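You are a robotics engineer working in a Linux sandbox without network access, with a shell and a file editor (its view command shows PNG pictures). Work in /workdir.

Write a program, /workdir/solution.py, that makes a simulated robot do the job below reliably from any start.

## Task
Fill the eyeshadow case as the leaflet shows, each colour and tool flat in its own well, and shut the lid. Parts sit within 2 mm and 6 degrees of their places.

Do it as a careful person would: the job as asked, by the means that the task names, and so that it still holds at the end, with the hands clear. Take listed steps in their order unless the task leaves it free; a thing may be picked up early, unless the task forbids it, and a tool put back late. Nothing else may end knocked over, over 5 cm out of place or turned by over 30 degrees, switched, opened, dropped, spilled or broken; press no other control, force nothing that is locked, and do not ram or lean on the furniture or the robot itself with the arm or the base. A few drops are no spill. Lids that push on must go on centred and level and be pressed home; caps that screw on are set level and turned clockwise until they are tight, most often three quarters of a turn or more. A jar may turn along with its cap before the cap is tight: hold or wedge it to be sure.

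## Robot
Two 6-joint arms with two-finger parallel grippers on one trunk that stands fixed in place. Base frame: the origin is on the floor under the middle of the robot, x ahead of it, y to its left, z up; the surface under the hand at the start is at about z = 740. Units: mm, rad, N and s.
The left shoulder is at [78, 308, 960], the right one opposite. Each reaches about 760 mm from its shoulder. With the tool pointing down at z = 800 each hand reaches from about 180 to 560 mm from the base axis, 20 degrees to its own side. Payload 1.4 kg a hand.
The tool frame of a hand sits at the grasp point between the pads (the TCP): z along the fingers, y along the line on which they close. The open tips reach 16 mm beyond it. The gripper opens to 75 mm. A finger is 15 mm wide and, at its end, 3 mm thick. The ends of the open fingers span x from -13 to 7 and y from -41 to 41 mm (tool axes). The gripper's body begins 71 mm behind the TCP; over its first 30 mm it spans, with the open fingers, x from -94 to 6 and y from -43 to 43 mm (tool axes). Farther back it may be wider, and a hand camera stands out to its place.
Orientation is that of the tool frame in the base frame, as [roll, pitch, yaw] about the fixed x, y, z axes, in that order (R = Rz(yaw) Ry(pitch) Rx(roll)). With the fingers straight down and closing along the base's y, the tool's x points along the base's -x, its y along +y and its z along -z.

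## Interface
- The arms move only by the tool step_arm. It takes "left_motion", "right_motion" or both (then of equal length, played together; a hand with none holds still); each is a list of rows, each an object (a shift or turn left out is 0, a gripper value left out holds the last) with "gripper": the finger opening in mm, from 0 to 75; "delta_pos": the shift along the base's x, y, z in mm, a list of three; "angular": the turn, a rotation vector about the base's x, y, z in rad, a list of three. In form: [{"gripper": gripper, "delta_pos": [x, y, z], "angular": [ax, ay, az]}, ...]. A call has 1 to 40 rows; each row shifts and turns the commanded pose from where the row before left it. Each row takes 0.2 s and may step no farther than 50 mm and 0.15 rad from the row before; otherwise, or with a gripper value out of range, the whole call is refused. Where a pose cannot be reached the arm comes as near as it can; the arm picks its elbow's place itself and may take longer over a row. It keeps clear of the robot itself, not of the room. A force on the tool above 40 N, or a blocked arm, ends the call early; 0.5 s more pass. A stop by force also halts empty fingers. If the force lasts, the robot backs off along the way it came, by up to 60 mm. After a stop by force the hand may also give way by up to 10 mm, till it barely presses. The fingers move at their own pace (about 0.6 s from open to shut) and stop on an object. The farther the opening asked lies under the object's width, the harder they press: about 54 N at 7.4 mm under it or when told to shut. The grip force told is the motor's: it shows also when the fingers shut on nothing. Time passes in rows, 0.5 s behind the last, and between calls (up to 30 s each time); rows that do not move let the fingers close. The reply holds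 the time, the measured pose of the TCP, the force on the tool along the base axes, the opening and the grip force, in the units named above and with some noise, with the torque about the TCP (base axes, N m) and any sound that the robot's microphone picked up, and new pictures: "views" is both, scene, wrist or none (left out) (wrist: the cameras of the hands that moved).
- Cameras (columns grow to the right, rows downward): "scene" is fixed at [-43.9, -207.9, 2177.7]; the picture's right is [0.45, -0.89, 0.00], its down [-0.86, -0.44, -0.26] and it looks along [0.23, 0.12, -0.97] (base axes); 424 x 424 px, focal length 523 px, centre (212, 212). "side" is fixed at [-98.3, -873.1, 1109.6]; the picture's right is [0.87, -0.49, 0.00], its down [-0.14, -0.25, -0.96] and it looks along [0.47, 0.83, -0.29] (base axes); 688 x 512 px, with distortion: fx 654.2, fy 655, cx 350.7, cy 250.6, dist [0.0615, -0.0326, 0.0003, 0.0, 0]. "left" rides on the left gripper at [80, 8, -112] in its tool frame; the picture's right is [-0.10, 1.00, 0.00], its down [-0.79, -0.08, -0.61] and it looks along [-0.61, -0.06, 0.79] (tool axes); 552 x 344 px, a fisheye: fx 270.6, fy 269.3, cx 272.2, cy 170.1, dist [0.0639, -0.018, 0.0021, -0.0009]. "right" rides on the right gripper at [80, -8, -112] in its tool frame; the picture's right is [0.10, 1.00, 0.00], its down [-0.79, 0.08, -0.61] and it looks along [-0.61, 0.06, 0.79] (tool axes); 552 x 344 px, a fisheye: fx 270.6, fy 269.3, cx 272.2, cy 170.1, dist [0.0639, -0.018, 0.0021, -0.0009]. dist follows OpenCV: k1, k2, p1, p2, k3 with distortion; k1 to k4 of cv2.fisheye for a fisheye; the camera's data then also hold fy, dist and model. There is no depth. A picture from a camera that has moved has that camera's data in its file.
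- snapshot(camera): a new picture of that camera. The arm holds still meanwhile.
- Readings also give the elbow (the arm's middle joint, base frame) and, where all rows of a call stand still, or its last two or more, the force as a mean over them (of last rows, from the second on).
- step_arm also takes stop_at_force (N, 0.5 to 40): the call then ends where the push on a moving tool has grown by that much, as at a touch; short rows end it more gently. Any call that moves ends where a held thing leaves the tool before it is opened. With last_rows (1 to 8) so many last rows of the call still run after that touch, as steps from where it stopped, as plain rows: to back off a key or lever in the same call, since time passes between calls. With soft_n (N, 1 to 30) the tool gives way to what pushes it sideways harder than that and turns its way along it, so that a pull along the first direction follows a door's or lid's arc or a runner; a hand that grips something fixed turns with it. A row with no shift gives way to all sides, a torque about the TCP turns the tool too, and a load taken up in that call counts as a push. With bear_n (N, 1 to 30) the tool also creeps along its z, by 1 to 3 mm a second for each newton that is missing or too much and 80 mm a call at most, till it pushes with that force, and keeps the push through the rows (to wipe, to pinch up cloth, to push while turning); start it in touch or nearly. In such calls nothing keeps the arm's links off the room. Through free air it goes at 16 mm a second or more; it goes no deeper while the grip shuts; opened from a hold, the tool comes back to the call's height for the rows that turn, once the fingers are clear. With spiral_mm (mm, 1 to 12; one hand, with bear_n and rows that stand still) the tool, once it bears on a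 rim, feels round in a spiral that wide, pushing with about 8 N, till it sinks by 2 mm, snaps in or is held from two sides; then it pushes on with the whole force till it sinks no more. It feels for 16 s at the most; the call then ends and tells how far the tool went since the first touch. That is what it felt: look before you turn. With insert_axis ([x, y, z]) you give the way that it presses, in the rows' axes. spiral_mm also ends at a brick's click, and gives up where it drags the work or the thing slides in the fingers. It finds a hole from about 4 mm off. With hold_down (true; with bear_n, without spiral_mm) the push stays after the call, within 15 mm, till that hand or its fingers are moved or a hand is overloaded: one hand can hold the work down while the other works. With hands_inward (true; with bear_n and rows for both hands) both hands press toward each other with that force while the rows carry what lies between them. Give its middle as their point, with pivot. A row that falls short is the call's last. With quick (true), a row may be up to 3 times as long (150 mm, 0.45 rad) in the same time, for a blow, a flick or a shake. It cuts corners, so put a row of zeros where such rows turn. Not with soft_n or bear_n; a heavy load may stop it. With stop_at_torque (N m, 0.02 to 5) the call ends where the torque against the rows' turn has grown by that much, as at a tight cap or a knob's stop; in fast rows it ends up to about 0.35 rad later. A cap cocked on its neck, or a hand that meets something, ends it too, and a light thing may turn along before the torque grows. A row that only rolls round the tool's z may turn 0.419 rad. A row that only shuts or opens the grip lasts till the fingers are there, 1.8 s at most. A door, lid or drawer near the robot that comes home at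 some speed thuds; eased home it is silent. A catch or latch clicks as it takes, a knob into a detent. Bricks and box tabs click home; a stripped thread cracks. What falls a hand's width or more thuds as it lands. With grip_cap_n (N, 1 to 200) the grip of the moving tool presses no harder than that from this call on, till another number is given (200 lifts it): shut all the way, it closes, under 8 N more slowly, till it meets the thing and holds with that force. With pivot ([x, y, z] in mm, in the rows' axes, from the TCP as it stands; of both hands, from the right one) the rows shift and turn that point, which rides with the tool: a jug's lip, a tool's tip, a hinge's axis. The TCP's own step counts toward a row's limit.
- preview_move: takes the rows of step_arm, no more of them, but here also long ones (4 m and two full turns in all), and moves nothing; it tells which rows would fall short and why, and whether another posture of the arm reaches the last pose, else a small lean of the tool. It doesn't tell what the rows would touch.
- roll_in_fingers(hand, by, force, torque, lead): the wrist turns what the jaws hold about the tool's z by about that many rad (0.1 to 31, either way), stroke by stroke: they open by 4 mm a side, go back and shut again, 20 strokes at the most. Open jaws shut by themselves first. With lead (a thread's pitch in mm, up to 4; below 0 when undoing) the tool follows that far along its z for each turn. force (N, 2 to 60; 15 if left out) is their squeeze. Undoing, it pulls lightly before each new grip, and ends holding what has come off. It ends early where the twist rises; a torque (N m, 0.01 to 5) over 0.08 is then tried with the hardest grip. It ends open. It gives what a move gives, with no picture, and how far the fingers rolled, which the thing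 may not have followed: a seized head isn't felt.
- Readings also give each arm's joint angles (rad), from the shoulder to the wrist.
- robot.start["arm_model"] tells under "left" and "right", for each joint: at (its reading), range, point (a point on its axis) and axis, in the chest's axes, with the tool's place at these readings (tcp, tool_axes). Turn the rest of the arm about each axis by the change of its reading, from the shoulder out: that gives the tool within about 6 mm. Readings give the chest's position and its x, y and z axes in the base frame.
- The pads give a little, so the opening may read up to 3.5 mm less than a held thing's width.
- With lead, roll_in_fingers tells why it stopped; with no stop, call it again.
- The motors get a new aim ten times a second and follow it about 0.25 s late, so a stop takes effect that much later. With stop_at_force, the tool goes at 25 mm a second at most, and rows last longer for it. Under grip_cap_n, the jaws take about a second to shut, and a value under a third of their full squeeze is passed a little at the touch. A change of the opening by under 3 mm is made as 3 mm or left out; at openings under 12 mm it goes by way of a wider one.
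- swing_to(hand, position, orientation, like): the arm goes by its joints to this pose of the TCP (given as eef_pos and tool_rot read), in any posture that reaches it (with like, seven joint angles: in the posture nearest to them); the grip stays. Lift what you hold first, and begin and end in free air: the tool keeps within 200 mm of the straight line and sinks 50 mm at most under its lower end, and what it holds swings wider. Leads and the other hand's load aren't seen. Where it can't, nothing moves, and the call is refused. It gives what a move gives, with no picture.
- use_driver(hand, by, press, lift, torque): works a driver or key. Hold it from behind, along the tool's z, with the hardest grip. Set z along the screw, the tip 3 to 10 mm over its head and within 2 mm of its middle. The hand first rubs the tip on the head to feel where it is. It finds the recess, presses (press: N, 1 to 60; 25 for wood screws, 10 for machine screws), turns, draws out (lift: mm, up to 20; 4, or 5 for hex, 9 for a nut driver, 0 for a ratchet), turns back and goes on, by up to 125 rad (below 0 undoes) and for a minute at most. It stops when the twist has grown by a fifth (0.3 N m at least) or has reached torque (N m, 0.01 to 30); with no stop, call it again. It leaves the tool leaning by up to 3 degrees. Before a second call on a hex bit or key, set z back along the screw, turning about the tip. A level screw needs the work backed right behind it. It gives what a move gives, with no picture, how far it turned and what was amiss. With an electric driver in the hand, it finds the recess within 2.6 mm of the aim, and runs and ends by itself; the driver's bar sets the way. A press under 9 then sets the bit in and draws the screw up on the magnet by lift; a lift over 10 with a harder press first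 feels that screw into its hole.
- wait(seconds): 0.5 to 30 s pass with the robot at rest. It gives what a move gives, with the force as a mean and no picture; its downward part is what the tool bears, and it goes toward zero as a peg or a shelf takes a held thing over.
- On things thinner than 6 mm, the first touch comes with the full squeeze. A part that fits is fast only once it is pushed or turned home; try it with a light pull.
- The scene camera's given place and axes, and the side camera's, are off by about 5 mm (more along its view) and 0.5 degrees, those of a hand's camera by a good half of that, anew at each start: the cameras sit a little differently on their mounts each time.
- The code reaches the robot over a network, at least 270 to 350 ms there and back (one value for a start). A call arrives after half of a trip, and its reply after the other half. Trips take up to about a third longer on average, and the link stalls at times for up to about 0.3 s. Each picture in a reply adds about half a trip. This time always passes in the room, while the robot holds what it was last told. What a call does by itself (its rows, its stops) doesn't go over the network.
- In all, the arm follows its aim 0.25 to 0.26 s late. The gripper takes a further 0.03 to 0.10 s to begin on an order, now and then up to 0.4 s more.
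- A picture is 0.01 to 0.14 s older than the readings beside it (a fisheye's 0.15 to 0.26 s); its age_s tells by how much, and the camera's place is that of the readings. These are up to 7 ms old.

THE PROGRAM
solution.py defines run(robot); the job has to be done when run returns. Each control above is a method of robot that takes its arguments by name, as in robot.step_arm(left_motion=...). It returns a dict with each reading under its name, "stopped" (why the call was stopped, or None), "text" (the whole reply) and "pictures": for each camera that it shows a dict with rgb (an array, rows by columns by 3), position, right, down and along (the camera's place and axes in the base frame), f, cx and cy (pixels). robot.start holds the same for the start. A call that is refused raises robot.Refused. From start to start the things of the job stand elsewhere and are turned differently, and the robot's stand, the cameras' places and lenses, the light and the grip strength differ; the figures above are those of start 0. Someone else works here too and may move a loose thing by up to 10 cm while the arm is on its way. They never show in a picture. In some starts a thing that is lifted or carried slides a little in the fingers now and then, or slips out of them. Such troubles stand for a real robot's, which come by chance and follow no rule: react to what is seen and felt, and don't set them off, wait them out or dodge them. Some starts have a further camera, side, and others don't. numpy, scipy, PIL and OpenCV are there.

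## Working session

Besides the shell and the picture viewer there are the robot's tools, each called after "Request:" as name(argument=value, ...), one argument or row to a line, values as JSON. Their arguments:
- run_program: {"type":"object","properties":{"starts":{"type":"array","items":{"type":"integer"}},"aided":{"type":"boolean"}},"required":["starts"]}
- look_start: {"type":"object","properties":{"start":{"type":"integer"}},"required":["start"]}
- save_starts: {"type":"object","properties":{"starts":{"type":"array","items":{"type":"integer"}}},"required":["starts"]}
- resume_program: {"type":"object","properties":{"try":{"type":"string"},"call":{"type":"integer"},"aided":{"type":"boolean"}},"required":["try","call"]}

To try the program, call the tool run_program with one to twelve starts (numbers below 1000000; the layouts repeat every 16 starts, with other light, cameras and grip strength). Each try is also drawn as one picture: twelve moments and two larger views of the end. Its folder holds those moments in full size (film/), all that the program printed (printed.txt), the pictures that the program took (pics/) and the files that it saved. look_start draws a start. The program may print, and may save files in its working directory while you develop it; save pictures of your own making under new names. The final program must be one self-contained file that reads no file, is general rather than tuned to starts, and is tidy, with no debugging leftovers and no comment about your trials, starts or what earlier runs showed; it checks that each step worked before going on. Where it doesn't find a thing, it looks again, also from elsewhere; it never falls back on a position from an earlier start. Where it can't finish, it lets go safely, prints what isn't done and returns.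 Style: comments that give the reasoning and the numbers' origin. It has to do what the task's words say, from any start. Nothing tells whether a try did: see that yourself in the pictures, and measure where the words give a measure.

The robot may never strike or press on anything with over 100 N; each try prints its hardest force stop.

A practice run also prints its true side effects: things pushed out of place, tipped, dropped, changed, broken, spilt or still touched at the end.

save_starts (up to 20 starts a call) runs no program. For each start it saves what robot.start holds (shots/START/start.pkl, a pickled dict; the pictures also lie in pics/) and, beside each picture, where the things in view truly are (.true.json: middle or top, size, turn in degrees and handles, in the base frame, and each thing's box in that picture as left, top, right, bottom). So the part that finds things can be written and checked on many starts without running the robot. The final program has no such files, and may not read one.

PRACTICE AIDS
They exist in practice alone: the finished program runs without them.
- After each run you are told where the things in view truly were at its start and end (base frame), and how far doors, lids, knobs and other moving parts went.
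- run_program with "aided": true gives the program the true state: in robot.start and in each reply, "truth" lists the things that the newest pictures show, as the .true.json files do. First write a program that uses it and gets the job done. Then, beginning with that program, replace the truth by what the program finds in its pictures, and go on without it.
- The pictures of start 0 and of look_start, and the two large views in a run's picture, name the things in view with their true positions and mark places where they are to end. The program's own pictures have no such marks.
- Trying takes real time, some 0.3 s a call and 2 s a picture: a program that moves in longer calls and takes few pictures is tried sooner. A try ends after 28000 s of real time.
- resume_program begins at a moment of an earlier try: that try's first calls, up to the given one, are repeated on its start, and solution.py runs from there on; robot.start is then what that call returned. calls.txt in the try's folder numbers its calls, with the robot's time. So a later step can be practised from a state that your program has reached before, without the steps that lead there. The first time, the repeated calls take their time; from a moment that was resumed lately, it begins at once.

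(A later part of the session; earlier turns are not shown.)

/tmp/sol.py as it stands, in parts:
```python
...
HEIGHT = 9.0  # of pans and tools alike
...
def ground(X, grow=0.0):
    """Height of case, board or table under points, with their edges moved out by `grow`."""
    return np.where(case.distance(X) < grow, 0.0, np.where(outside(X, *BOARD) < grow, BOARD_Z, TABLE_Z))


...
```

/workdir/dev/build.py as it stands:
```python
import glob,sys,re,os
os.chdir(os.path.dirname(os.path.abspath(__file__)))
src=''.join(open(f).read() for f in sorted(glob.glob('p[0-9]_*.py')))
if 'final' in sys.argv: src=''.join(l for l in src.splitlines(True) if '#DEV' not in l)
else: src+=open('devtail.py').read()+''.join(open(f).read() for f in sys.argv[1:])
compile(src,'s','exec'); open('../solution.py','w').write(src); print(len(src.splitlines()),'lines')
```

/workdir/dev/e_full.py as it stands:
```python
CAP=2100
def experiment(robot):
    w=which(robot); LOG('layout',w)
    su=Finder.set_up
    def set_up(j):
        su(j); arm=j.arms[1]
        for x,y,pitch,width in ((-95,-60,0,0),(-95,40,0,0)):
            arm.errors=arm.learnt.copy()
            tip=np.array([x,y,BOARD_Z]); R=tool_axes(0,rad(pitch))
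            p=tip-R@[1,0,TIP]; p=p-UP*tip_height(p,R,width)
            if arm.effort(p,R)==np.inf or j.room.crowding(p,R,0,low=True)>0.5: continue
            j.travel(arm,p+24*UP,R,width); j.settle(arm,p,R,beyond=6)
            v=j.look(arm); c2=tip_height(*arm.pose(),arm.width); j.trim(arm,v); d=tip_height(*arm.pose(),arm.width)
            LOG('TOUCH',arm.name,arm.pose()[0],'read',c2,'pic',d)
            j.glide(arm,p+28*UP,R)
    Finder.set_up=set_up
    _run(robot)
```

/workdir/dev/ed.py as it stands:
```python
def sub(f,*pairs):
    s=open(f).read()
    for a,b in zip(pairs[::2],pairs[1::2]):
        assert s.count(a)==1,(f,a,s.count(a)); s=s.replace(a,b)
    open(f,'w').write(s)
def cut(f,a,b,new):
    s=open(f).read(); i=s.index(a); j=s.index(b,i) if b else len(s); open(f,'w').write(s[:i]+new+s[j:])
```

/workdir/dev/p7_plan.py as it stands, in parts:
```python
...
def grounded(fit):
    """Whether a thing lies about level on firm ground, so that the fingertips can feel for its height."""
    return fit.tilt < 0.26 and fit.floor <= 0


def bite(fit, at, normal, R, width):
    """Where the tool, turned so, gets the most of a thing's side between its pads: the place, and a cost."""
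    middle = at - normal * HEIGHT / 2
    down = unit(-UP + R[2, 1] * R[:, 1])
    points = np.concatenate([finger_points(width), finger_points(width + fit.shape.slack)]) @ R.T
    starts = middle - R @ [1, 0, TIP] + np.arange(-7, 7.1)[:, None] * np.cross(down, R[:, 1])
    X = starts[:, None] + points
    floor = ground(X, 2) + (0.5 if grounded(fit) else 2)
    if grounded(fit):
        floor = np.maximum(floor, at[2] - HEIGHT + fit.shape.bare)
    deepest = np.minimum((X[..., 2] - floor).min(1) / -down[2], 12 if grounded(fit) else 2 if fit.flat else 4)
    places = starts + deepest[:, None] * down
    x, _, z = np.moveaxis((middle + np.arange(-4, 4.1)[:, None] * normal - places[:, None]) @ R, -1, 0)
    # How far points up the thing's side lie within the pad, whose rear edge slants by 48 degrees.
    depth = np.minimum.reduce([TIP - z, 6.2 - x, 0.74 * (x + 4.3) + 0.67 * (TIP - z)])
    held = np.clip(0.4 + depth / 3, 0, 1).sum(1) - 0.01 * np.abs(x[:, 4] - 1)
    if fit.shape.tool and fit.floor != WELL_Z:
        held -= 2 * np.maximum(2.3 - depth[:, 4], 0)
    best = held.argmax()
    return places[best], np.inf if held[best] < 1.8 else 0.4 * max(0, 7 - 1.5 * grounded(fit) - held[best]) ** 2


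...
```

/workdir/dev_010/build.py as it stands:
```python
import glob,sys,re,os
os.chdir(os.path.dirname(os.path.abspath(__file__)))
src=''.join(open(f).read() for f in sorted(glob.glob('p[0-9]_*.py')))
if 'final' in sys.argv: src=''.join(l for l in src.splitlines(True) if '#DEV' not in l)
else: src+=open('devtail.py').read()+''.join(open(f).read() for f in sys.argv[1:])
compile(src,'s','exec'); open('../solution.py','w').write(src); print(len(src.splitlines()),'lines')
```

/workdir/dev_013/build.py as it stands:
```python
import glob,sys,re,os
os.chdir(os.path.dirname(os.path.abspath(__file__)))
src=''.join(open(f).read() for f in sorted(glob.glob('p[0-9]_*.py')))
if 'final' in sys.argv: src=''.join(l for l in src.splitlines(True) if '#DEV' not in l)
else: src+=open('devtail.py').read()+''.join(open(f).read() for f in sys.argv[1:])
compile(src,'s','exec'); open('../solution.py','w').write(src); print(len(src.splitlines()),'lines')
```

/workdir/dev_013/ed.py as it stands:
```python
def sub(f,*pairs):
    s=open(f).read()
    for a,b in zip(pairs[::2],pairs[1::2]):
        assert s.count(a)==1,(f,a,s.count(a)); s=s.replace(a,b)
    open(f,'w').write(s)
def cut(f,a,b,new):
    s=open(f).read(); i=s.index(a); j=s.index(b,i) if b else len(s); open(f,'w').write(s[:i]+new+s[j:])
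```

```bash
cd /workdir/dev; cat t_plan.py; timeout 550 python3 t_plan.py 1 2 3 4 6 7 8 9 10 11 12 13 14 15 2>&1 | cut -c1-260
```

```text
from lib import *
import json
sys.path.insert(0,'..')
from tr import truth
class FakeRobot: pass
for s in map(int,sys.argv[1:]):
    S=pickle.load(open(f'../shots/{s}/start.pkl','rb')); r=FakeRobot(); r.start=S; j=Job(r)
    p,yaw,leaf,sc=find_station(S['pictures']['scene'])
    for a in j.arms: a.origin,a.yaw=p,yaw
    j.room=Room(leaf,[a.base() for a in j.arms]); T=truth(s); F={}
    for n,t in T.items():
        n=n.replace(' eyeshadow pan','').replace('deep ','').replace(' pan',''); c=turn([0,0,-yaw])@(np.array(t['centre'])-p); c[2]+=.5
        if t['tilt']>3: continue
        f=Fit.__new__(Fit); f.shape=SHAPE[n]; f.R=turn([0,0,rad(t['yaw'])-yaw]); f.floor=BOARD_Z if c[2]>-10 else TABLE_Z; f.p=np.r_[c[:2],f.floor+9]; f.flat=True; f.name=n; f.tilt=0; F[n]=f
    for n,x in (('pencil',86.3),('applicator',131.8),('brush',177)):
        f=Fit.__new__(Fit); f.shape=SHAPE[n]; f.R=turn([0,0,-np.pi/2]); f.p=np.array([x,-236.5,6.7]); f.flat=True; f.floor=REST_Z; f.name=n; f.tilt=0; F[n]=f
    j.room.loose=list(F.values()); out=[]; t=time.time()
    for n in WELL:
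        if n in F:
            f=F[n]
            for _ in range(4):
                c,g,d=j.plan(f,6)
                if g:
                    e=entries(j.room,g,n)[0] if d else None
                    out.append(f"{n[:3]}:{g.arm.name[0]}{g.kind[1]}{'' if d else '*'}"+(f"({g.cost:.0f}/{c:.0f})" if c>4 else '')+(f"d{e.dip:.1f}" if e and e.dip<2.6 else ''))
                if g and g.cost<=8: break
                w=min([(c,a,p0,e,R) for a in j.arms for c,p0,e,R in shoves(j.room,a,f)],key=lambda w:w[0],default=None)
                if not w or w[0]==np.inf: out.append(f'{n}:NONE{f.p.round()}'); break
                way=unit(w[3]-w[2]); L=np.linalg.norm(w[3]-w[2])-7
                out.append(f'[{n} {f.p[:2].round()} shove{(way*L)[:2].round()} c{w[0]:.1f} pitch{np.degrees(np.arccos(-w[4][2,2])):.0f} spare{w[1].joints(w[2],w[4])[1]:.0f}]'); f.p=f.p+way*L
            j.room.loose=[x for x in j.room.loose if x is not f]
        j.room.filled.append(n)
    print(s,p[:2].round(),f'{time.time()-t:.0f}s',' '.join(out))
1 [392. -98.] 8s app:r12 bru:r0 pen:r12 pea:r7 ros:r7 whi:l-10 yel:l14 red:l7 pur:l47(8/11) gre:l7 tea:l-10 gre:l50(3/6) bro:l14 bla:r14
2 [440. -20.] 8s app:r12 bru:r12(3/4) pen:r12 pea:r27 cha:r14 ros:r0 [yellow [314. 265.] shove[-70.   5.] c0.6 pitch52 spare5] yel:l43(2/4) red:l7 pin:l7 pur:l43(2/4) tea:l7 blu:l-10 gre:l27 bro:l7 bla:l14
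3 [336. -60.] 7s app:r12 bru:r12 pen:r12 pea:r0 cha:r7 ros:r-10 yel:l27 ora:l-10 red:l0 pin:l0 pur:l7 gre:l-10 tea:l7 gre:l14 bro:l0
4 [330.   0.] 8s app:r12 bru:r12 pen:r12 pea:r7 cha:r-10 bro:r7 whi:l-10 yel:l7 ora:l-10 red:l-10 pur:l0 tea:l-10 blu:l-10 gre:l21 bro:l-10 bla:l-10
6 [340. -60.] 9s app:r12 bru:r12 pen:r12 pea:r7 ros:r-10 bro:r-10 whi:l-10 yel:l7 ora:l-10 red:l0 pin:l0 pur:l14 blu:l-10 gre:l-10 bro:l0 bla:l7
7 [ 394. -102.] 8s app:r12 bru:r0 pen:r12 pea:r7 cha:r-10 bro:r7 whi:l-10 yel:l14 red:r14 pur:l27 gre:l7 blu:l0 gre:l33 bla:l21
8 [ 392. -116.] 9s app:r12 bru:r0 pen:r12 pea:r7 cha:r7 ros:r7 whi:l-10 yel:l21 ora:l7 red:l14 pur:l33(1/5) gre:l-10 tea:l-10 blu:l0 gre:l14 bro:r14
9 [ 390. -116.] 9s app:r12 bru:r0 pen:r12 ros:r7 whi:l-10 yel:l43(2/4) ora:l7 red:r21 pin:l21 gre:l7 tea:l-10 blu:l0 gre:l33 bla:r7
10 [ 500. -108.] 5s applicator:NONE[ 132. -236.    7.] brush:NONE[ 177. -236.    7.] pen:r0 pea:r21 cha:r21 ros:r7 bro:r7 yel:l50(3/5) [purple [249. 307.] shove[ 8. 54.] c0.0 pitch44 spare16] pur:l50*(6/16) gre:l0 tea:l33 blu:l14 gre:l33(1/4)
11 [438.  40.] 8s app:r24(2/4) bru:r24(4/5) pen:r12 pea:r38(1/4) cha:r21 ros:r7 bro:r7 whi:l-10 yel:l27 ora:l-10 pin:l0 pur:l38 gre:l7 tea:l7 blu:l7 gre:l47(6/9) bro:l0 bla:l0
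12 [404. -60.] 11s app:r12 bru:r0 pen:r12 pea:r7 cha:r7 whi:l-10 yel:l7 ora:l0 red:l7 pin:l14 pur:l21 gre:l7 tea:l-10 gre:l27 bro:r7 bla:r14
13 [ 438. -152.] 12s app:r0 bru:r0(3/5) pen:r0 pea:r7 ros:r-10 bro:r-10 whi:r21 yel:l38 ora:r21 red:l27 pin:r14 pur:l38(2/7) gre:l14 tea:l7 [grey [286. 244.] shove[-37.  71.] c0.6 pitch52 spare10] gre:l43(2/4) bro:r7 bla:r7
14 [ 386. -110.] 8s app:r12 bru:r0 pen:r12 pea:r7 ros:r7 bro:r7 whi:l-10 yel:l14 ora:r-10 pin:r27 pur:r27 blu:r7 gre:l33 bro:l14
15 [344. -62.] 9s app:r12 bru:r12 pen:r12 cha:r7 ros:r-10 whi:l-10 yel:l14 red:l0 pin:l7 pur:l14 tea:l-10 gre:l14 bro:r7 bla:r14
```

```bash
cd /workdir/dev; python3 - <<'E'
from ed import *
sub('p7_plan.py','''    floor = ground(X, 2) + (0.5 if grounded(fit) else 2)
    if grounded(fit):
        floor = np.maximum(floor, at[2] - HEIGHT + fit.shape.bare)
    deepest = np.minimum((X[..., 2] - floor).min(1) / -down[2], 12 if grounded(fit) else 2 if fit.flat else 4)
''','''    if grounded(fit):
        gap, limit = 0.5, ((X - at) @ normal + HEIGHT - fit.shape.bare).min(1) / -(down @ normal)
    else:
        gap, limit = 2, 2 if fit.flat else 4
    deepest = np.minimum((X[..., 2] - ground(X, 2) - gap).min(1) / -down[2], limit)
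''')
E
timeout 550 python3 t_plan.py 5 10 11 13 2>&1 | cut -c1-260
```

```text
5 [496. -62.] 6s app:r24 bru:r24 pen:r12 pea:r27 cha:r14 ros:r14 whi:l27 yel:l33 red:l21 pin:l27 pur:l33(1/4) gre:l21 tea:l0 gre:l21 bro:l21
10 [ 500. -108.] 5s app:r12 bru:r24 pen:r12 pea:r21 cha:r21 ros:r7 bro:r7 yel:l50(3/5) [purple [249. 307.] shove[ 8. 54.] c0.0 pitch44 spare16] pur:l50*(6/16) gre:l0 tea:l33 blu:l14 gre:l33(1/4)
11 [438.  40.] 7s app:r24 bru:r12 pen:r12 pea:r38(1/4) cha:r21 ros:r7 bro:r7 whi:l-10 yel:l27 ora:l-10 pin:l0 pur:l38 gre:l7 tea:l7 blu:l7 gre:l47(6/9) bro:l0 bla:l0
13 [ 438. -152.] 12s app:r12 bru:r12 pen:r12 pea:r7 ros:r-10 bro:r-10 whi:r21 yel:l38 ora:r21 red:l27 pin:r14 pur:l38(2/7) gre:l14 tea:l7 [grey [286. 244.] shove[-37.  71.] c0.6 pitch52 spare10] gre:l43(2/4) bro:r7 bla:r7
```

```bash
cd /workdir; python3 dev/build.py e_full.py
```

```text
2159 lines
```

Request:
run_program(
  starts=[32,37,42,35,23],
  aided=true,
)

```text
start 32: the program ran to its end; ended at 2101 s after 885 calls; force stops 0; side effects: none; picture: runs/016_start32/film.png
truly, at the start (base frame, mm): white eyeshadow pan middle [409.0, 74.0, 756.0], turned -85.0 degrees; yellow eyeshadow pan middle [584.0, 82.0, 756.0], turned 83.0 degrees; orange eyeshadow pan middle [306.0, 136.0, 756.0], turned -116.0 degrees; red eyeshadow pan middle [473.0, 132.0, 756.0], turned -11.0 degrees; pink eyeshadow pan middle [459.0, 210.0, 756.0], turned -121.0 degrees; purple eyeshadow pan middle [583.0, 199.0, 756.0], turned 98.0 degrees; green eyeshadow pan middle [473.0, 74.0, 756.0], turned 26.0 degrees; teal eyeshadow pan middle [361.0, 93.0, 756.0], turned 172.0 degrees; blue eyeshadow pan middle [288.0, 212.0, 756.0], turned 119.0 degrees; grey eyeshadow pan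 middle [548.0, 154.0, 756.0], turned 86.0 degrees; brown eyeshadow pan middle [271.0, 28.0, 751.0], turned 13.0 degrees; black eyeshadow pan middle [409.0, 170.0, 756.0], turned -106.0 degrees; deep pearl pan middle [290.0, -457.0, 754.0], turned 44.0 degrees; deep champagne pan middle [358.0, -453.0, 755.0], turned 158.0 degrees; deep rose pan middle [351.0, -350.0, 756.0], turned 84.0 degrees; deep bronze pan middle [447.0, -443.0, 756.0], turned -169.0 degrees
truly, at the end (base frame, mm): white eyeshadow pan middle [395.0, 7.0, 760.0], turned -124.0 degrees; yellow eyeshadow pan middle [394.0, -35.0, 760.0], turned 58.0 degrees; orange eyeshadow pan middle [394.0, -77.0, 760.0], turned -175.0 degrees; red eyeshadow pan middle [394.0, -119.0, 760.0], turned -41.0 degrees; pink eyeshadow pan middle [393.0, -161.0, 760.0], turned 175.0 degrees; purple eyeshadow pan middle [393.0, -203.0, 760.0], turned 143.0 degrees; green eyeshadow pan middle [352.0, 7.0, 760.0], turned -1.0 degrees; teal eyeshadow pan middle [352.0, -35.0, 760.0], turned -157.0 degrees; blue eyeshadow pan middle [351.0, -77.0, 760.0], turned 131.0 degrees; grey eyeshadow pan middle [351.0, -118.0, 760.0], turned 2.0 degrees; brown eyeshadow pan middle [260.0, 128.0, 745.0], turned -170.0 degrees; black eyeshadow pan middle [408.0, 171.0, 756.0], turned -106.0 degrees; deep pearl pan middle [438.0, -4.0, 760.0], turned 89.0 degrees; deep champagne pan middle [437.0, -67.0, 760.0], turned -91.0 degrees; deep rose pan middle [437.0, -130.0, 760.0], turned 89.0 degrees; deep bronze pan middle [436.0, -194.0, 760.0], turned -91.0 degrees
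the brush does not go into its well
cap

start 37: the program ran to its end; ended at 2101 s after 804 calls; force stops 0; side effects: eye blue is still touched; picture: runs/016_start37/film.png
truly, at the start (base frame, mm): white eyeshadow pan middle [571.0, 154.0, 756.0], turned -175.0 degrees; yellow eyeshadow pan middle [655.0, 252.0, 756.0], turned 148.0 degrees; orange eyeshadow pan middle [601.0, 286.0, 752.0], turned -72.0 degrees; red eyeshadow pan middle [531.0, 206.0, 756.0], turned 126.0 degrees; pink eyeshadow pan middle [524.0, 257.0, 756.0], turned -170.0 degrees; purple eyeshadow pan middle [639.0, 165.0, 756.0], turned 141.0 degrees; green eyeshadow pan middle [558.0, 107.0, 756.0], turned 72.0 degrees; teal eyeshadow pan middle [425.0, 244.0, 756.0], turned 3.0 degrees; blue eyeshadow pan middle [370.0, 151.0, 751.0], turned -4.0 degrees; grey eyeshadow pan middle [601.0, 229.0, 756.0], turned -30.0 degrees; brown eyeshadow pan middle [458.0, 196.0, 756.0], turned 146.0 degrees; black eyeshadow pan middle [375.0, 241.0, 753.0], turned -95.0 degrees; deep pearl pan middle [406.0, -356.0, 756.0], turned -61.0 degrees; deep champagne pan middle [524.0, -378.0, 756.0], turned -123.0 degrees; deep rose pan middle [411.0, -298.0, 756.0], turned 0.0 degrees; deep bronze pan middle [372.0, -99.0, 753.0], turned -62.0 degrees
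truly, at the end (base frame, mm): white eyeshadow pan middle [500.0, 49.0, 760.0], turned -169.0 degrees; yellow eyeshadow pan middle [499.0, 7.0, 760.0], turned 139.0 degrees; orange eyeshadow pan middle [500.0, -35.0, 760.0], turned -162.0 degrees; red eyeshadow pan middle [499.0, -78.0, 760.0], turned 97.0 degrees; pink eyeshadow pan middle [498.0, -119.0, 760.0], turned 142.0 degrees; purple eyeshadow pan middle [498.0, -161.0, 760.0], turned 78.0 degrees; green eyeshadow pan middle [457.0, 49.0, 760.0], turned 81.0 degrees; teal eyeshadow pan middle [457.0, 7.0, 760.0], turned -25.0 degrees; blue eyeshadow pan middle [431.0, 128.0, 778.0], turned -11.0 degrees; grey eyeshadow pan middle [601.0, 229.0, 756.0], turned -30.0 degrees; brown eyeshadow pan middle [458.0, 196.0, 756.0], turned 146.0 degrees; black eyeshadow pan middle [372.0, 241.0, 751.0], turned -99.0 degrees; deep pearl pan middle [543.0, 39.0, 760.0], turned 90.0 degrees; deep champagne pan middle [543.0, -25.0, 760.0], turned -91.0 degrees; deep rose pan middle [542.0, -88.0, 760.0], turned 90.0 degrees; deep bronze pan middle [542.0, -151.0, 760.0], turned 89.0 degrees
cap

start 42: the program ran to its end; ended at 2102 s after 784 calls; force stops 0; side effects: none; picture: runs/016_start42/film.png
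truly, at the start (base frame, mm): white eyeshadow pan middle [374.0, 237.0, 751.0], turned 88.0 degrees; yellow eyeshadow pan middle [691.0, 83.0, 756.0], turned -31.0 degrees; orange eyeshadow pan middle [370.0, 61.0, 753.0], turned -93.0 degrees; red eyeshadow pan middle [533.0, 239.0, 751.0], turned 92.0 degrees; pink eyeshadow pan middle [370.0, 189.0, 754.0], turned -90.0 degrees; purple eyeshadow pan middle [746.0, 201.0, 745.0], turned -125.0 degrees; green eyeshadow pan middle [510.0, 124.0, 756.0], turned -103.0 degrees; teal eyeshadow pan middle [562.0, 95.0, 756.0], turned 41.0 degrees; blue eyeshadow pan middle [460.0, 114.0, 756.0], turned 95.0 degrees; grey eyeshadow pan middle [620.0, 95.0, 756.0], turned -91.0 degrees; brown eyeshadow pan middle [453.0, 241.0, 750.0], turned 104.0 degrees; black eyeshadow pan middle [353.0, 111.0, 744.0], turned 82.0 degrees; deep pearl pan middle [464.0, -513.0, 744.0], turned 0.0 degrees; deep champagne pan middle [580.0, -432.0, 756.0], turned 168.0 degrees; deep rose pan middle [389.0, -381.0, 756.0], turned -101.0 degrees; deep bronze pan middle [517.0, -329.0, 756.0], turned 16.0 degrees
truly, at the end (base frame, mm): white eyeshadow pan middle [410.0, 102.0, 756.0], turned -164.0 degrees; yellow eyeshadow pan middle [753.0, 37.0, 745.0], turned 130.0 degrees; orange eyeshadow pan middle [370.0, 61.0, 753.0], turned -93.0 degrees; red eyeshadow pan middle [533.0, 241.0, 751.0], turned 92.0 degrees; pink eyeshadow pan middle [370.0, 189.0, 754.0], turned -90.0 degrees; purple eyeshadow pan middle [746.0, 201.0, 745.0], turned -125.0 degrees; green eyeshadow pan middle [510.0, 124.0, 756.0], turned -103.0 degrees; teal eyeshadow pan middle [562.0, 95.0, 756.0], turned 41.0 degrees; blue eyeshadow pan middle [460.0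, 114.0, 756.0], turned 95.0 degrees; grey eyeshadow pan middle [620.0, 95.0, 756.0], turned -91.0 degrees; brown eyeshadow pan middle [453.0, 243.0, 750.0], turned 103.0 degrees; black eyeshadow pan middle [497.0, -4.0, 760.0], turned 59.0 degrees; deep pearl pan middle [540.0, -13.0, 760.0], turned 90.0 degrees; deep champagne pan middle [541.0, -76.0, 760.0], turned -90.0 degrees; deep rose pan middle [542.0, -139.0, 760.0], turned -89.0 degrees; deep bronze pan middle [542.0, -203.0, 760.0], turned 90.0 degrees
the applicator does not go into its well
the yellow is not to be seen
cap

start 35: the program ran to its end; ended at 2102 s after 828 calls; force stops 0; side effects: none; picture: runs/016_start35/film.png
truly, at the start (base frame, mm): white eyeshadow pan middle [225.0, 60.0, 753.0], turned 155.0 degrees; yellow eyeshadow pan middle [622.0, 207.0, 745.0], turned -6.0 degrees; orange eyeshadow pan middle [239.0, 178.0, 756.0], turned -39.0 degrees; red eyeshadow pan middle [444.0, 171.0, 756.0], turned -94.0 degrees; pink eyeshadow pan middle [338.0, 183.0, 756.0], turned 20.0 degrees; purple eyeshadow pan middle [484.0, 247.0, 756.0], turned -126.0 degrees; green eyeshadow pan middle [429.0, 236.0, 756.0], turned 46.0 degrees; teal eyeshadow pan middle [421.0, 104.0, 756.0], turned -91.0 degrees; blue eyeshadow pan middle [378.0, 290.0, 753.0], turned 4.0 degrees; grey eyeshadow pan middle [557.0, 249.0, 756.0], turned 128.0 degrees; brown eyeshadow pan middle [303.0, 261.0, 756.0], turned -176.0 degrees; black eyeshadow pan middle [225.0, 288.0, 751.0], turned 6.0 degrees; deep pearl pan middle [255.0, -371.0, 756.0], turned -165.0 degrees; deep champagne pan middle [349.0, -395.0, 756.0], turned 80.0 degrees; deep rose pan middle [238.0, -243.0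, 756.0], turned -131.0 degrees; deep bronze pan middle [220.0, -98.0, 753.0], turned -129.0 degrees
truly, at the end (base frame, mm): white eyeshadow pan middle [348.0, 39.0, 760.0], turned 84.0 degrees; yellow eyeshadow pan middle [348.0, -3.0, 760.0], turned -57.0 degrees; orange eyeshadow pan middle [348.0, -45.0, 760.0], turned -55.0 degrees; red eyeshadow pan middle [348.0, -87.0, 760.0], turned -128.0 degrees; pink eyeshadow pan middle [348.0, -129.0, 760.0], turned 105.0 degrees; purple eyeshadow pan middle [349.0, -171.0, 760.0], turned 162.0 degrees; green eyeshadow pan middle [305.0, 39.0, 760.0], turned 30.0 degrees; teal eyeshadow pan middle [305.0, -3.0, 760.0], turned -159.0 degrees; blue eyeshadow pan middle [378.0, 290.0, 753.0], turned 4.0 degrees; grey eyeshadow pan middle [557.0, 249.0, 756.0], turned 128.0 degrees; brown eyeshadow pan middle [303.0, 260.0, 756.0], turned -176.0 degrees; black eyeshadow pan middle [222.0, 291.0, 749.0], turned 2.0 degrees; deep pearl pan middle [391.0, 29.0, 760.0], turned -90.0 degrees; deep champagne pan middle [391.0, -35.0, 760.0], turned 90.0 degrees; deep rose pan middle [391.0, -98.0, 760.0], turned -90.0 degrees; deep bronze pan middle [391.0, -161.0, 760.0], turned -90.0 degrees
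cap

start 23: the program ran to its end; ended at 2101 s after 805 calls; force stops 0; side effects: none; picture: runs/016_start23/film.png
truly, at the start (base frame, mm): white eyeshadow pan middle [296.0, 100.0, 756.0], turned -65.0 degrees; yellow eyeshadow pan middle [525.0, 125.0, 756.0], turned -137.0 degrees; orange eyeshadow pan middle [272.0, 52.0, 751.0], turned -68.0 degrees; red eyeshadow pan middle [398.0, 77.0, 756.0], turned 138.0 degrees; pink eyeshadow pan middle [274.0, -2.0, 752.0], turned 105.0 degrees; purple eyeshadow pan middle [537.0, 200.0, 756.0], turned -144.0 degrees; green eyeshadow pan middle [473.0, 74.0, 756.0], turned 26.0 degrees; teal eyeshadow pan middle [275.0, 162.0, 753.0], turned 127.0 degrees; blue eyeshadow pan middle [473.0, 190.0, 756.0], turned -48.0 degrees; grey eyeshadow pan middle [593.0, 119.0, 756.0], turned 29.0 degrees; brown eyeshadow pan middle [294.0, 237.0, 752.0], turned 153.0 degrees; black eyeshadow pan middle [370.0, 225.0, 756.0], turned -150.0 degrees; deep pearl pan middle [340.0, -340.0, 756.0], turned -80.0 degrees; deep champagne pan middle [322.0, -416.0, 756.0], turned -105.0 degrees; deep rose pan middle [274.0, -97.0, 754.0], turned 104.0 degrees; deep bronze pan middle [401.0, -290.0, 756.0], turned -56.0 degrees
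truly, at the end (base frame, mm): white eyeshadow pan middle [386.0, 8.0, 760.0], turned -154.0 degrees; yellow eyeshadow pan middle [387.0, -34.0, 760.0], turned -66.0 degrees; orange eyeshadow pan middle [388.0, -76.0, 760.0], turned -114.0 degrees; red eyeshadow pan middle [388.0, -118.0, 760.0], turned 119.0 degrees; pink eyeshadow pan middle [389.0, -159.0, 760.0], turned 107.0 degrees; purple eyeshadow pan middle [389.0, -201.0, 760.0], turned -146.0 degrees; green eyeshadow pan middle [343.0, 8.0, 760.0], turned 3.0 degrees; teal eyeshadow pan middle [344.0, -34.0, 760.0], turned 85.0 degrees; blue eyeshadow pan middle [344.0, -76.0, 760.0], turned 103.0 degrees; grey eyeshadow pan middle [345.0, -118.0, 760.0], turned -135.0 degrees; brown eyeshadow pan middle [346.0, -160.0, 760.0], turned -137.0 degrees; black eyeshadow pan middle [346.0, -202.0, 760.0], turned 142.0 degrees; deep pearl pan middle [429.0, -1.0, 760.0], turned 91.0 degrees; deep champagne pan middle [430.0, -64.0, 760.0], turned -89.0 degrees; deep rose pan middle [431.0, -127.0, 760.0], turned 91.0 degrees; deep bronze pan middle [432.0, -190.0, 760.0], turned -89.0 degrees
cap
```

```bash
cd /workdir; cat > dev/an.py <<'E'
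import sys,re,glob
# compact story of a run: an.py 016 [starts]
run=sys.argv[1]
for d in sorted(glob.glob(f'/workdir/runs/{run}_start*')):
    if sys.argv[2:] and d.split('start')[-1] not in sys.argv[2:]: continue
    out=[];t0=0;cur=''
    for l in open(d+'/log.txt'):
        w=l.split()
        if len(w)<3 or not w[0].isdigit(): out.append(l.rstrip()[:150]); continue
        k=w[2]; t=int(w[1])
        if k=='layout': out.append(f'== {d[-11:]} layout {w[3]}')
        elif k=='calibrated': t0=t
        elif k=='found': cur+=f' |{w[0]}'+('M' if w[3]=='metal' else '')
        elif k=='plan': cur+=(w[5][1] if w[5]!='None' else 'X')+('' if w[-1]=='True' else '*')
        elif k=='note': cur+='n' if not cur.endswith('n') else ''; 
        elif k=='touch': cur+='t'
        elif k=='round': cur+='r'
        elif k=='closed': cur+='C'
        elif k=='gone': cur+='(gone)'
        elif k=='blind': cur+='b'
        elif k=='entry': cur+='E'
        elif k=='settle' and 'E' in cur.split('|')[-1]: cur+='s'
        elif k=='held' and cur and cur[-1] in 'sd': cur+='d'
        elif k=='sits?': cur+='?'
        elif k=='shove': cur+='S'
        elif k=='put': cur+='P'
        elif k=='NOT': cur+='-' if w[3]=='SEATED' else '(NH)'
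        elif k in('LOST','STOPPED','tight','case','CHECK','anchor'): cur+=f'({k})'
        elif k in('DONE','FAILED','CAP'): out.append(f"{(w[3] if len(w)>3 else '')[:5]} {'' if k=='DONE' else k} {t-t0}s{cur}"); cur=''; t0=t
        elif k in('swept','pressed','END','TOUCH'): out.append(l.strip()[:120])
    if cur: out.append(cur)
    print('\n'.join(out))
E
python3 dev/an.py 016 32 23
```

```text
== 016_start23 layout 7
58 213 TOUCH right [-92.71 -59.03   9.29] read -0.62 pic -0.22
appli  124sn |63rtrrrCEsdd??
brush  55sn |87rtrrCEsd??
penci  66sn |108rtrrrCEsddd??
pearl  47sn |134rtrrCEsd?
champ  50sn |153rtrrCEsd??
rose  131sn |182r*rCPn |200rtrrCEsddd?
bronz  53sn |223rtrrCEsddd?
white  66sn |249lt(gone)rrrrCEsdd?
yello  163sn |272ltrrCEsdddsdddsdddsddddEsdddsdddsddd?
orang  218sn |341l*rCPn |355ltrrrCEsdddsdddsdddsddddEsdddsdddsdddsddd?
red  59sn |430ltrrCEsssddd?
pink  94sn |457l*rCPn |471rtrrCEsd?
purpl  63sn |492ltrrrrrCEsddd?
green  47sn |518ltrrrCEsd?
teal  111sn |542l*rCPn |558ltrrCEsddd?
blue  86sn |581ltrrC(STOPPED)(LOST)n |596ltrrCEsd?
grey  255sn |634lt(gone)rrrrCEsdsdsdsdEsdd?-n |675r*rCPn |690rtrrCEsd?
brown  115sn |714l*(gone)n |722l*rCPn |737ltrrCEsd?
black  54sn |755ltrrCEsddd?
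 CAP 88s????????????????????????
805 2101 END cpu 193.94
== 016_start32 layout 9
58 199 TOUCH right [-93.04 -59.71   8.82] read -0.67 pic -0.71
appli  120sn |63rtrrrCEsddd??
brush FAILED 355sn |91r*trCPn |106r*trCPn |122r*trCPn |138r*trCPn |153r*trCPn |169r*trCPn |184r*trCPn |200r*trCPn |215r*trCPn |231r*trrCPn
penci  55sn |247rtrrCEsddd??
pearl  89sn |274r*rCPn |288rtrrCEsd???
champ  144sn |329r*rCPn |343rtrrCEsddd?
rose  43sn |366rtrrCEsd?
bronz  50sn |385rtrrCEsddd?
white  60sn |409ltrrrCEsddd?
yello  49sn |433ltbrrCEss?
orang  198sn |455ltrrrCEsdddsdddsdddsddddEsdddsdddsdddsddddEsdddsddd?
red  96sn |546ltrrrCEsdddsdddsdddsddd?
pink  156sn |591ltrrrrCEsdddsdddsdddsdEsdddsdddsdddsddd?
purpl  182sn |661ltbrrrCEsss??-n |699r*rCPn |714rtrrrrCEsddd?
green  80sn |739ltrrrrrn |750ltrrCEsdd?
teal  47sn |771ltrrCEsddd?
blue  51sn |794ltrrrCEsddd?
grey  73sn |827ltbrrrrCEs?
 CAP 105sn |848rtrtrt(gone)n |862rtr(STOPPED)tr(STOPPED)tr(STOPPED)tr(STOPPED)trn |883r
885 2100 END cpu 167.21
```

```bash
cd /workdir; sh() { awk -v a=$2 -v b=$3 '$1>=a && $1<=b' runs/016_start$1/log.txt | grep -v "settle\|note" | cut -d' ' -f1,3- | sed 's/  */ /g; s/\[ /[/g' | cut -c1-${4:-150}; }; sh 23 272 305; echo; sh 32 455 480
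```

```text
272 found yellow [129.11 236.74 1.37] [0. -0. 1.] -7.60 True 1.21
272 plan yellow 1.28 (left (0 0) 0.19) True
274 sight [129.11 236.74 1.37] [6.15 1.36 -0. ] [-0. 0.09 -0. ] 1.00 -0.60
275 touch [-1.63 -1.55 -5.16]
276 sight [135.26 238.1 1.37] [-0.44 -4.65 0. ] [-0.06 0.07 0. ] 1.00 -0.15
276 round it [-2.96 -1.5 -3.19]
277 round it [-0.73 1.29 0.83]
278 closed 25.40 50.20
279 held [1.25 -0.17 12.59] [-0. -0.01 -1. ] moved [-0.07 1.02 0. ] [-0.1 -0.75 -0. ] grow -0.05 1.00
282 trim [3.24 1.38 0.75 -0.76 -0.06 -0. 0.1 0.2 -0.07] 0.89
282 held [1.25 -0.29 12.43] [0.03 0. -1. ] moved [-0.24 -0.17 0.15] [-1.48 -1.05 -0.05] grow 0.70 0.75
282 entry yellow 1.06 6.18 [-0.69 0.72 0. ] 13.00
283 off [-5.17] -1.24 0.05 [-0.24 -0.24 0.26] tips 2.71
284 off [0.4] 1.60 -2.73 [0.26 1.1 0.03] tips -0.02
285 trim [-3.15 0.05 -0.15 -0.5 -0.1 -0.07 -0.04 0.13 -0.01] 0.89
285 held [1.19 -0.08 12.4 ] [0.03 -0.01 -1. ] moved [-0.03 -0.09 0.05] [0.01 -0.54 0.09] grow 0.77 0.96
285 off [-2.4] -0.56 -2.58 [0.38 0.4 0.28] tips 0.07
286 off [-2.01] 0.72 -2.88 [0.33 0.52 0.15] tips -0.26
287 trim [-1.47 -0.3 -0.21 -0.51 -0.08 -0.05 -0. 0.1 -0.01] 0.83
287 held [1.22 -0.1 12.38] [0.04 0. -1. ] moved [-0.09 -0.05 0.01] [-0.27 -0.18 -0.01] grow 0.70 0.96
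287 off [-2.45] -0.41 -3.00 [-0.19 0.67 0.16] tips -0.39
288 off [-1.88] 0.07 -3.26 [-0.13 0.77 0.11] tips -0.65
289 trim [-0.78 0.04 -0.07 -0.61 -0.1 -0.06 -0.01 0.04 -0. ] 0.83
289 held [1.21 -0.07 12.36] [0.04 -0. -1. ] moved [-0.04 -0.05 0.02] [0.12 -0.11 0.04] grow 0.69 0.96
289 off [-2.43] -0.28 -3.12 [-0. 0.62 0.19] tips -0.54
290 off [-5.76] -0.90 -2.40 [-0.27 -0.38 0.16] tips 0.27
291 off [-2.99] -0.57 -2.62 [0.14 0.14 0.03] tips 0.07
292 trim [0.88 -0.03 0.35 -0.47 -0.08 -0.04 -0.01 0.08 -0.02] 0.87
292 held [1.2 -0.1 12.35] [0.04 -0. -1. ] moved [-0.07 -0.08 0.01] [0.11 -0.03 0.02] grow 0.65 0.96
292 off [-2.47] -0.14 -2.87 [0.16 0.23 -0.19] tips -0.18
293 off [-2.13] 0.12 -3.22 [0.26 0.45 -0.33] tips -0.54
294 trim [-0.47 -0.05 -0.02 -0.51 -0.1 -0.06 -0.04 0.05 -0.01] 0.83
294 held [1.18 -0.2 12.35] [0.04 -0. -1. ] moved [-0.13 -0.16 0.01] [0.08 -0.09 0.03] grow 0.62 1.00
294 off [-2.51] -0.09 -3.05 [0.23 0.42 -0.32] tips -0.39
295 off [-1.71] -0.13 -3.47 [0.37 0.54 -0.37] tips -0.80
296 trim [-0.52 0.55 -0.05 -0.74 -0.14 -0.08 -0.03 0.05 -0.01] 0.83
296 held [1.16 -0.12 12.33] [0.04 -0. -1. ] moved [-0.07 -0.1 0.02] [0.16 -0.02 0.03] grow 0.66 1.00
296 off [-2.52] -0.19 -3.02 [0.43 0.58 -0.34] tips -0.37
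297 off [-5.71] -0.62 -2.30 [-0.44 -0.64 0.14] tips 0.31
298 off [-3.13] -0.06 -2.54 [-0.09 -0.05 0.11] tips 0.08
299 trim [0.3 -0.26 0.12 -0.56 -0.09 -0.05 -0.01 0.06 -0.02] 0.85
299 held [1.13 -0.16 12.32] [0.03 -0.01 -1. ] moved [-0.1 -0.12 0.02] [0.57 -0.19 0.12] grow 0.66 1.00
299 off [-2.49] -0.06 -2.95 [0.44 -0.12 0.13] tips -0.34
300 off [-2.18] -0.01 -2.82 [0.51 -0.02 -0.05] tips -0.21
301 trim [-0.37 0.14 -0.11 -0.5 -0.09 -0.06 -0.03 0.05 -0.01] 0.83
301 held [1.14 -0.14 12.3 ] [0.03 -0. -1. ] moved [-0.1 -0.09 0.01] [0.34 -0.01 0.05] grow 0.67 1.00
301 off [-2.48] -0.13 -2.95 [0.46 0.35 -0.05] tips -0.36
302 off [-2.23] -0.13 -2.97 [0.64 0.52 -0.05] tips -0.36
303 trim [-0.1 0.13 0.18 -0.5 -0.1 -0.07 -0.04 0.04 -0.01] 0.82
303 held [1.15 -0.15 12.29] [0.03 -0.01 -1. ] moved [-0.12 -0.09 0.01] [0.31 -0.21 0.08] grow 0.68 1.00
303 off [-2.48] -0.15 -2.90 [0.76 0.48 -0.14] tips -0.30
304 off [-5.13] 0.02 -1.98 [-0.52 -0.68 0.06] tips 0.48
305 off [-2.52] 0.01 -2.62 [-0.15 -0.33 0.01] tips -0.13

455 found orange [-84.41 246.65 1.35] [0. 0. 1.] -7.60 True 3.42
455 plan orange 1.39 (left (0 7) 0.14) True
457 sight [-84.41 246.65 1.35] [-0.77 -0.12 -0. ] [0.05 0.03 -0. ] 1.00 -0.38
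458 touch [-1.72 -0.07 -3.42]
459 sight [-85.18 246.53 1.35] [1.46 -0.36 0. ] [0.05 0.22 -0. ] 1.00 -0.09
459 round it [-3.05 0.95 -3.12]
460 round it [-1.91 -0.07 -1.89]
461 round it [-0.66 0.75 0.19]
462 closed 25.40 42.50
463 held [2.18 -0.24 12.08] [-0.1 -0.02 -0.99] moved [1.06 -0.02 0.01] [1.07 -0.36 -0.01] grow -0.08 1.00
466 trim [0.1 0.54 0.13 -0.49 -0.03 0.01 0.09 0.06 -0.02] 0.89
466 held [2.37 -0.75 12.08] [-0.12 -0.01 -0.99] moved [-0.67 -0.37 -0.05] [0.9 0.08 0.12] grow 0.11 0.90
466 entry orange 1.21 5.63 [-0.67 0.75 0. ] 13.00
467 off [-5.98] -0.08 -1.52 [-0.28 -0.05 -0.06] tips 0.56
468 off [-0.48] -0.19 -2.82 [0.73 0.79 -0.23] tips -0.68
469 trim [-0.49 0.93 0.02 -0.34 -0.1 -0.07 -0.07 -0.13 0.04] 0.92
469 held [1.81 -0.2 12.03] [-0.08 -0. -1. ] moved [0.19 -0.52 0.23] [-1.23 -1.28 0.05] grow 0.87 1.00
469 off [-2.77] -0.11 -2.22 [-1.07 -0.12 -0.32] tips -0.35
470 off [-1.86] -0.03 -2.26 [-0.87 0.09 -0.33] tips -0.38
471 trim [-0.38 0.35 0.02 -0.12 -0.11 -0.11 -0.17 -0.15 0.05] 0.92
471 held [1.82 -0.21 11.98] [-0.08 -0. -1. ] moved [-0.17 -0.12 0.04] [-0.32 -0.43 0.03] grow 0.80 1.00
471 off [-2.74] -0.05 -2.22 [-1.35 -0.29 -0.35] tips -0.39
472 off [-1.74] -0.04 -2.44 [-1.14 -0.1 -0.35] tips -0.59
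473 trim [-0.5 0.62 0.03 -0.18 -0.14 -0.13 -0.19 -0.15 0.05] 0.91
473 held [1.85 -0.21 11.95] [-0.07 -0. -1. ] moved [-0.18 -0.11 0.03] [-0.06 -0.34 0.06] grow 0.75 1.00
473 off [-2.69] -0.00 -2.17 [-1.3 -0.39 -0.34] tips -0.35
474 off [-6.08] -0.17 0.51 [-0.82 -0.18 -0.3 ] tips 2.40
475 off [-3.21] 0.19 -1.78 [-0.42 0.33 -0.33] tips 0.11
476 trim [-0.03 -0.23 -0.17 -0.19 -0.11 -0.1 -0.14 -0.12 0.04] 0.92
476 held [1.86 -0.2 11.91] [-0.07 0. -1. ] moved [-0.17 -0.11 0.03] [-0.07 -0.03 -0. ] grow 0.75 1.00
476 off [-2.71] -0.04 -1.96 [-0.58 0.48 -0.29] tips -0.09
477 off [-2.39] -0.03 -2.55 [-0.54 0.52 -0.29] tips -0.68
478 trim [-0.21 0.17 0.09 -0.26 -0.13 -0.11 -0.15 -0.12 0.03] 0.93
478 held [1.89 -0.19 11.88] [-0.07 -0. -1. ] moved [-0.16 -0.1 0.03] [0.04 -0.17 0.04] grow 0.74 1.00
478 off [-2.73] -0.10 -2.26 [-0.49 0.32 -0.31] tips -0.42
479 off [-2.29] -0.10 -2.39 [-0.36 0.44 -0.31] tips -0.54
480 trim [-0.21 0.26 0.01 -0.27 -0.14 -0.12 -0.17 -0.11 0.03] 0.92
480 held [1.9 -0.18 11.85] [-0.07 -0. -1. ] moved [-0.15 -0.1 0.03] [0.1 -0.08 0.03] grow 0.73 1.00
480 off [-2.71] -0.10 -2.27 [-0.38 0.45 -0.32] tips -0.44
```

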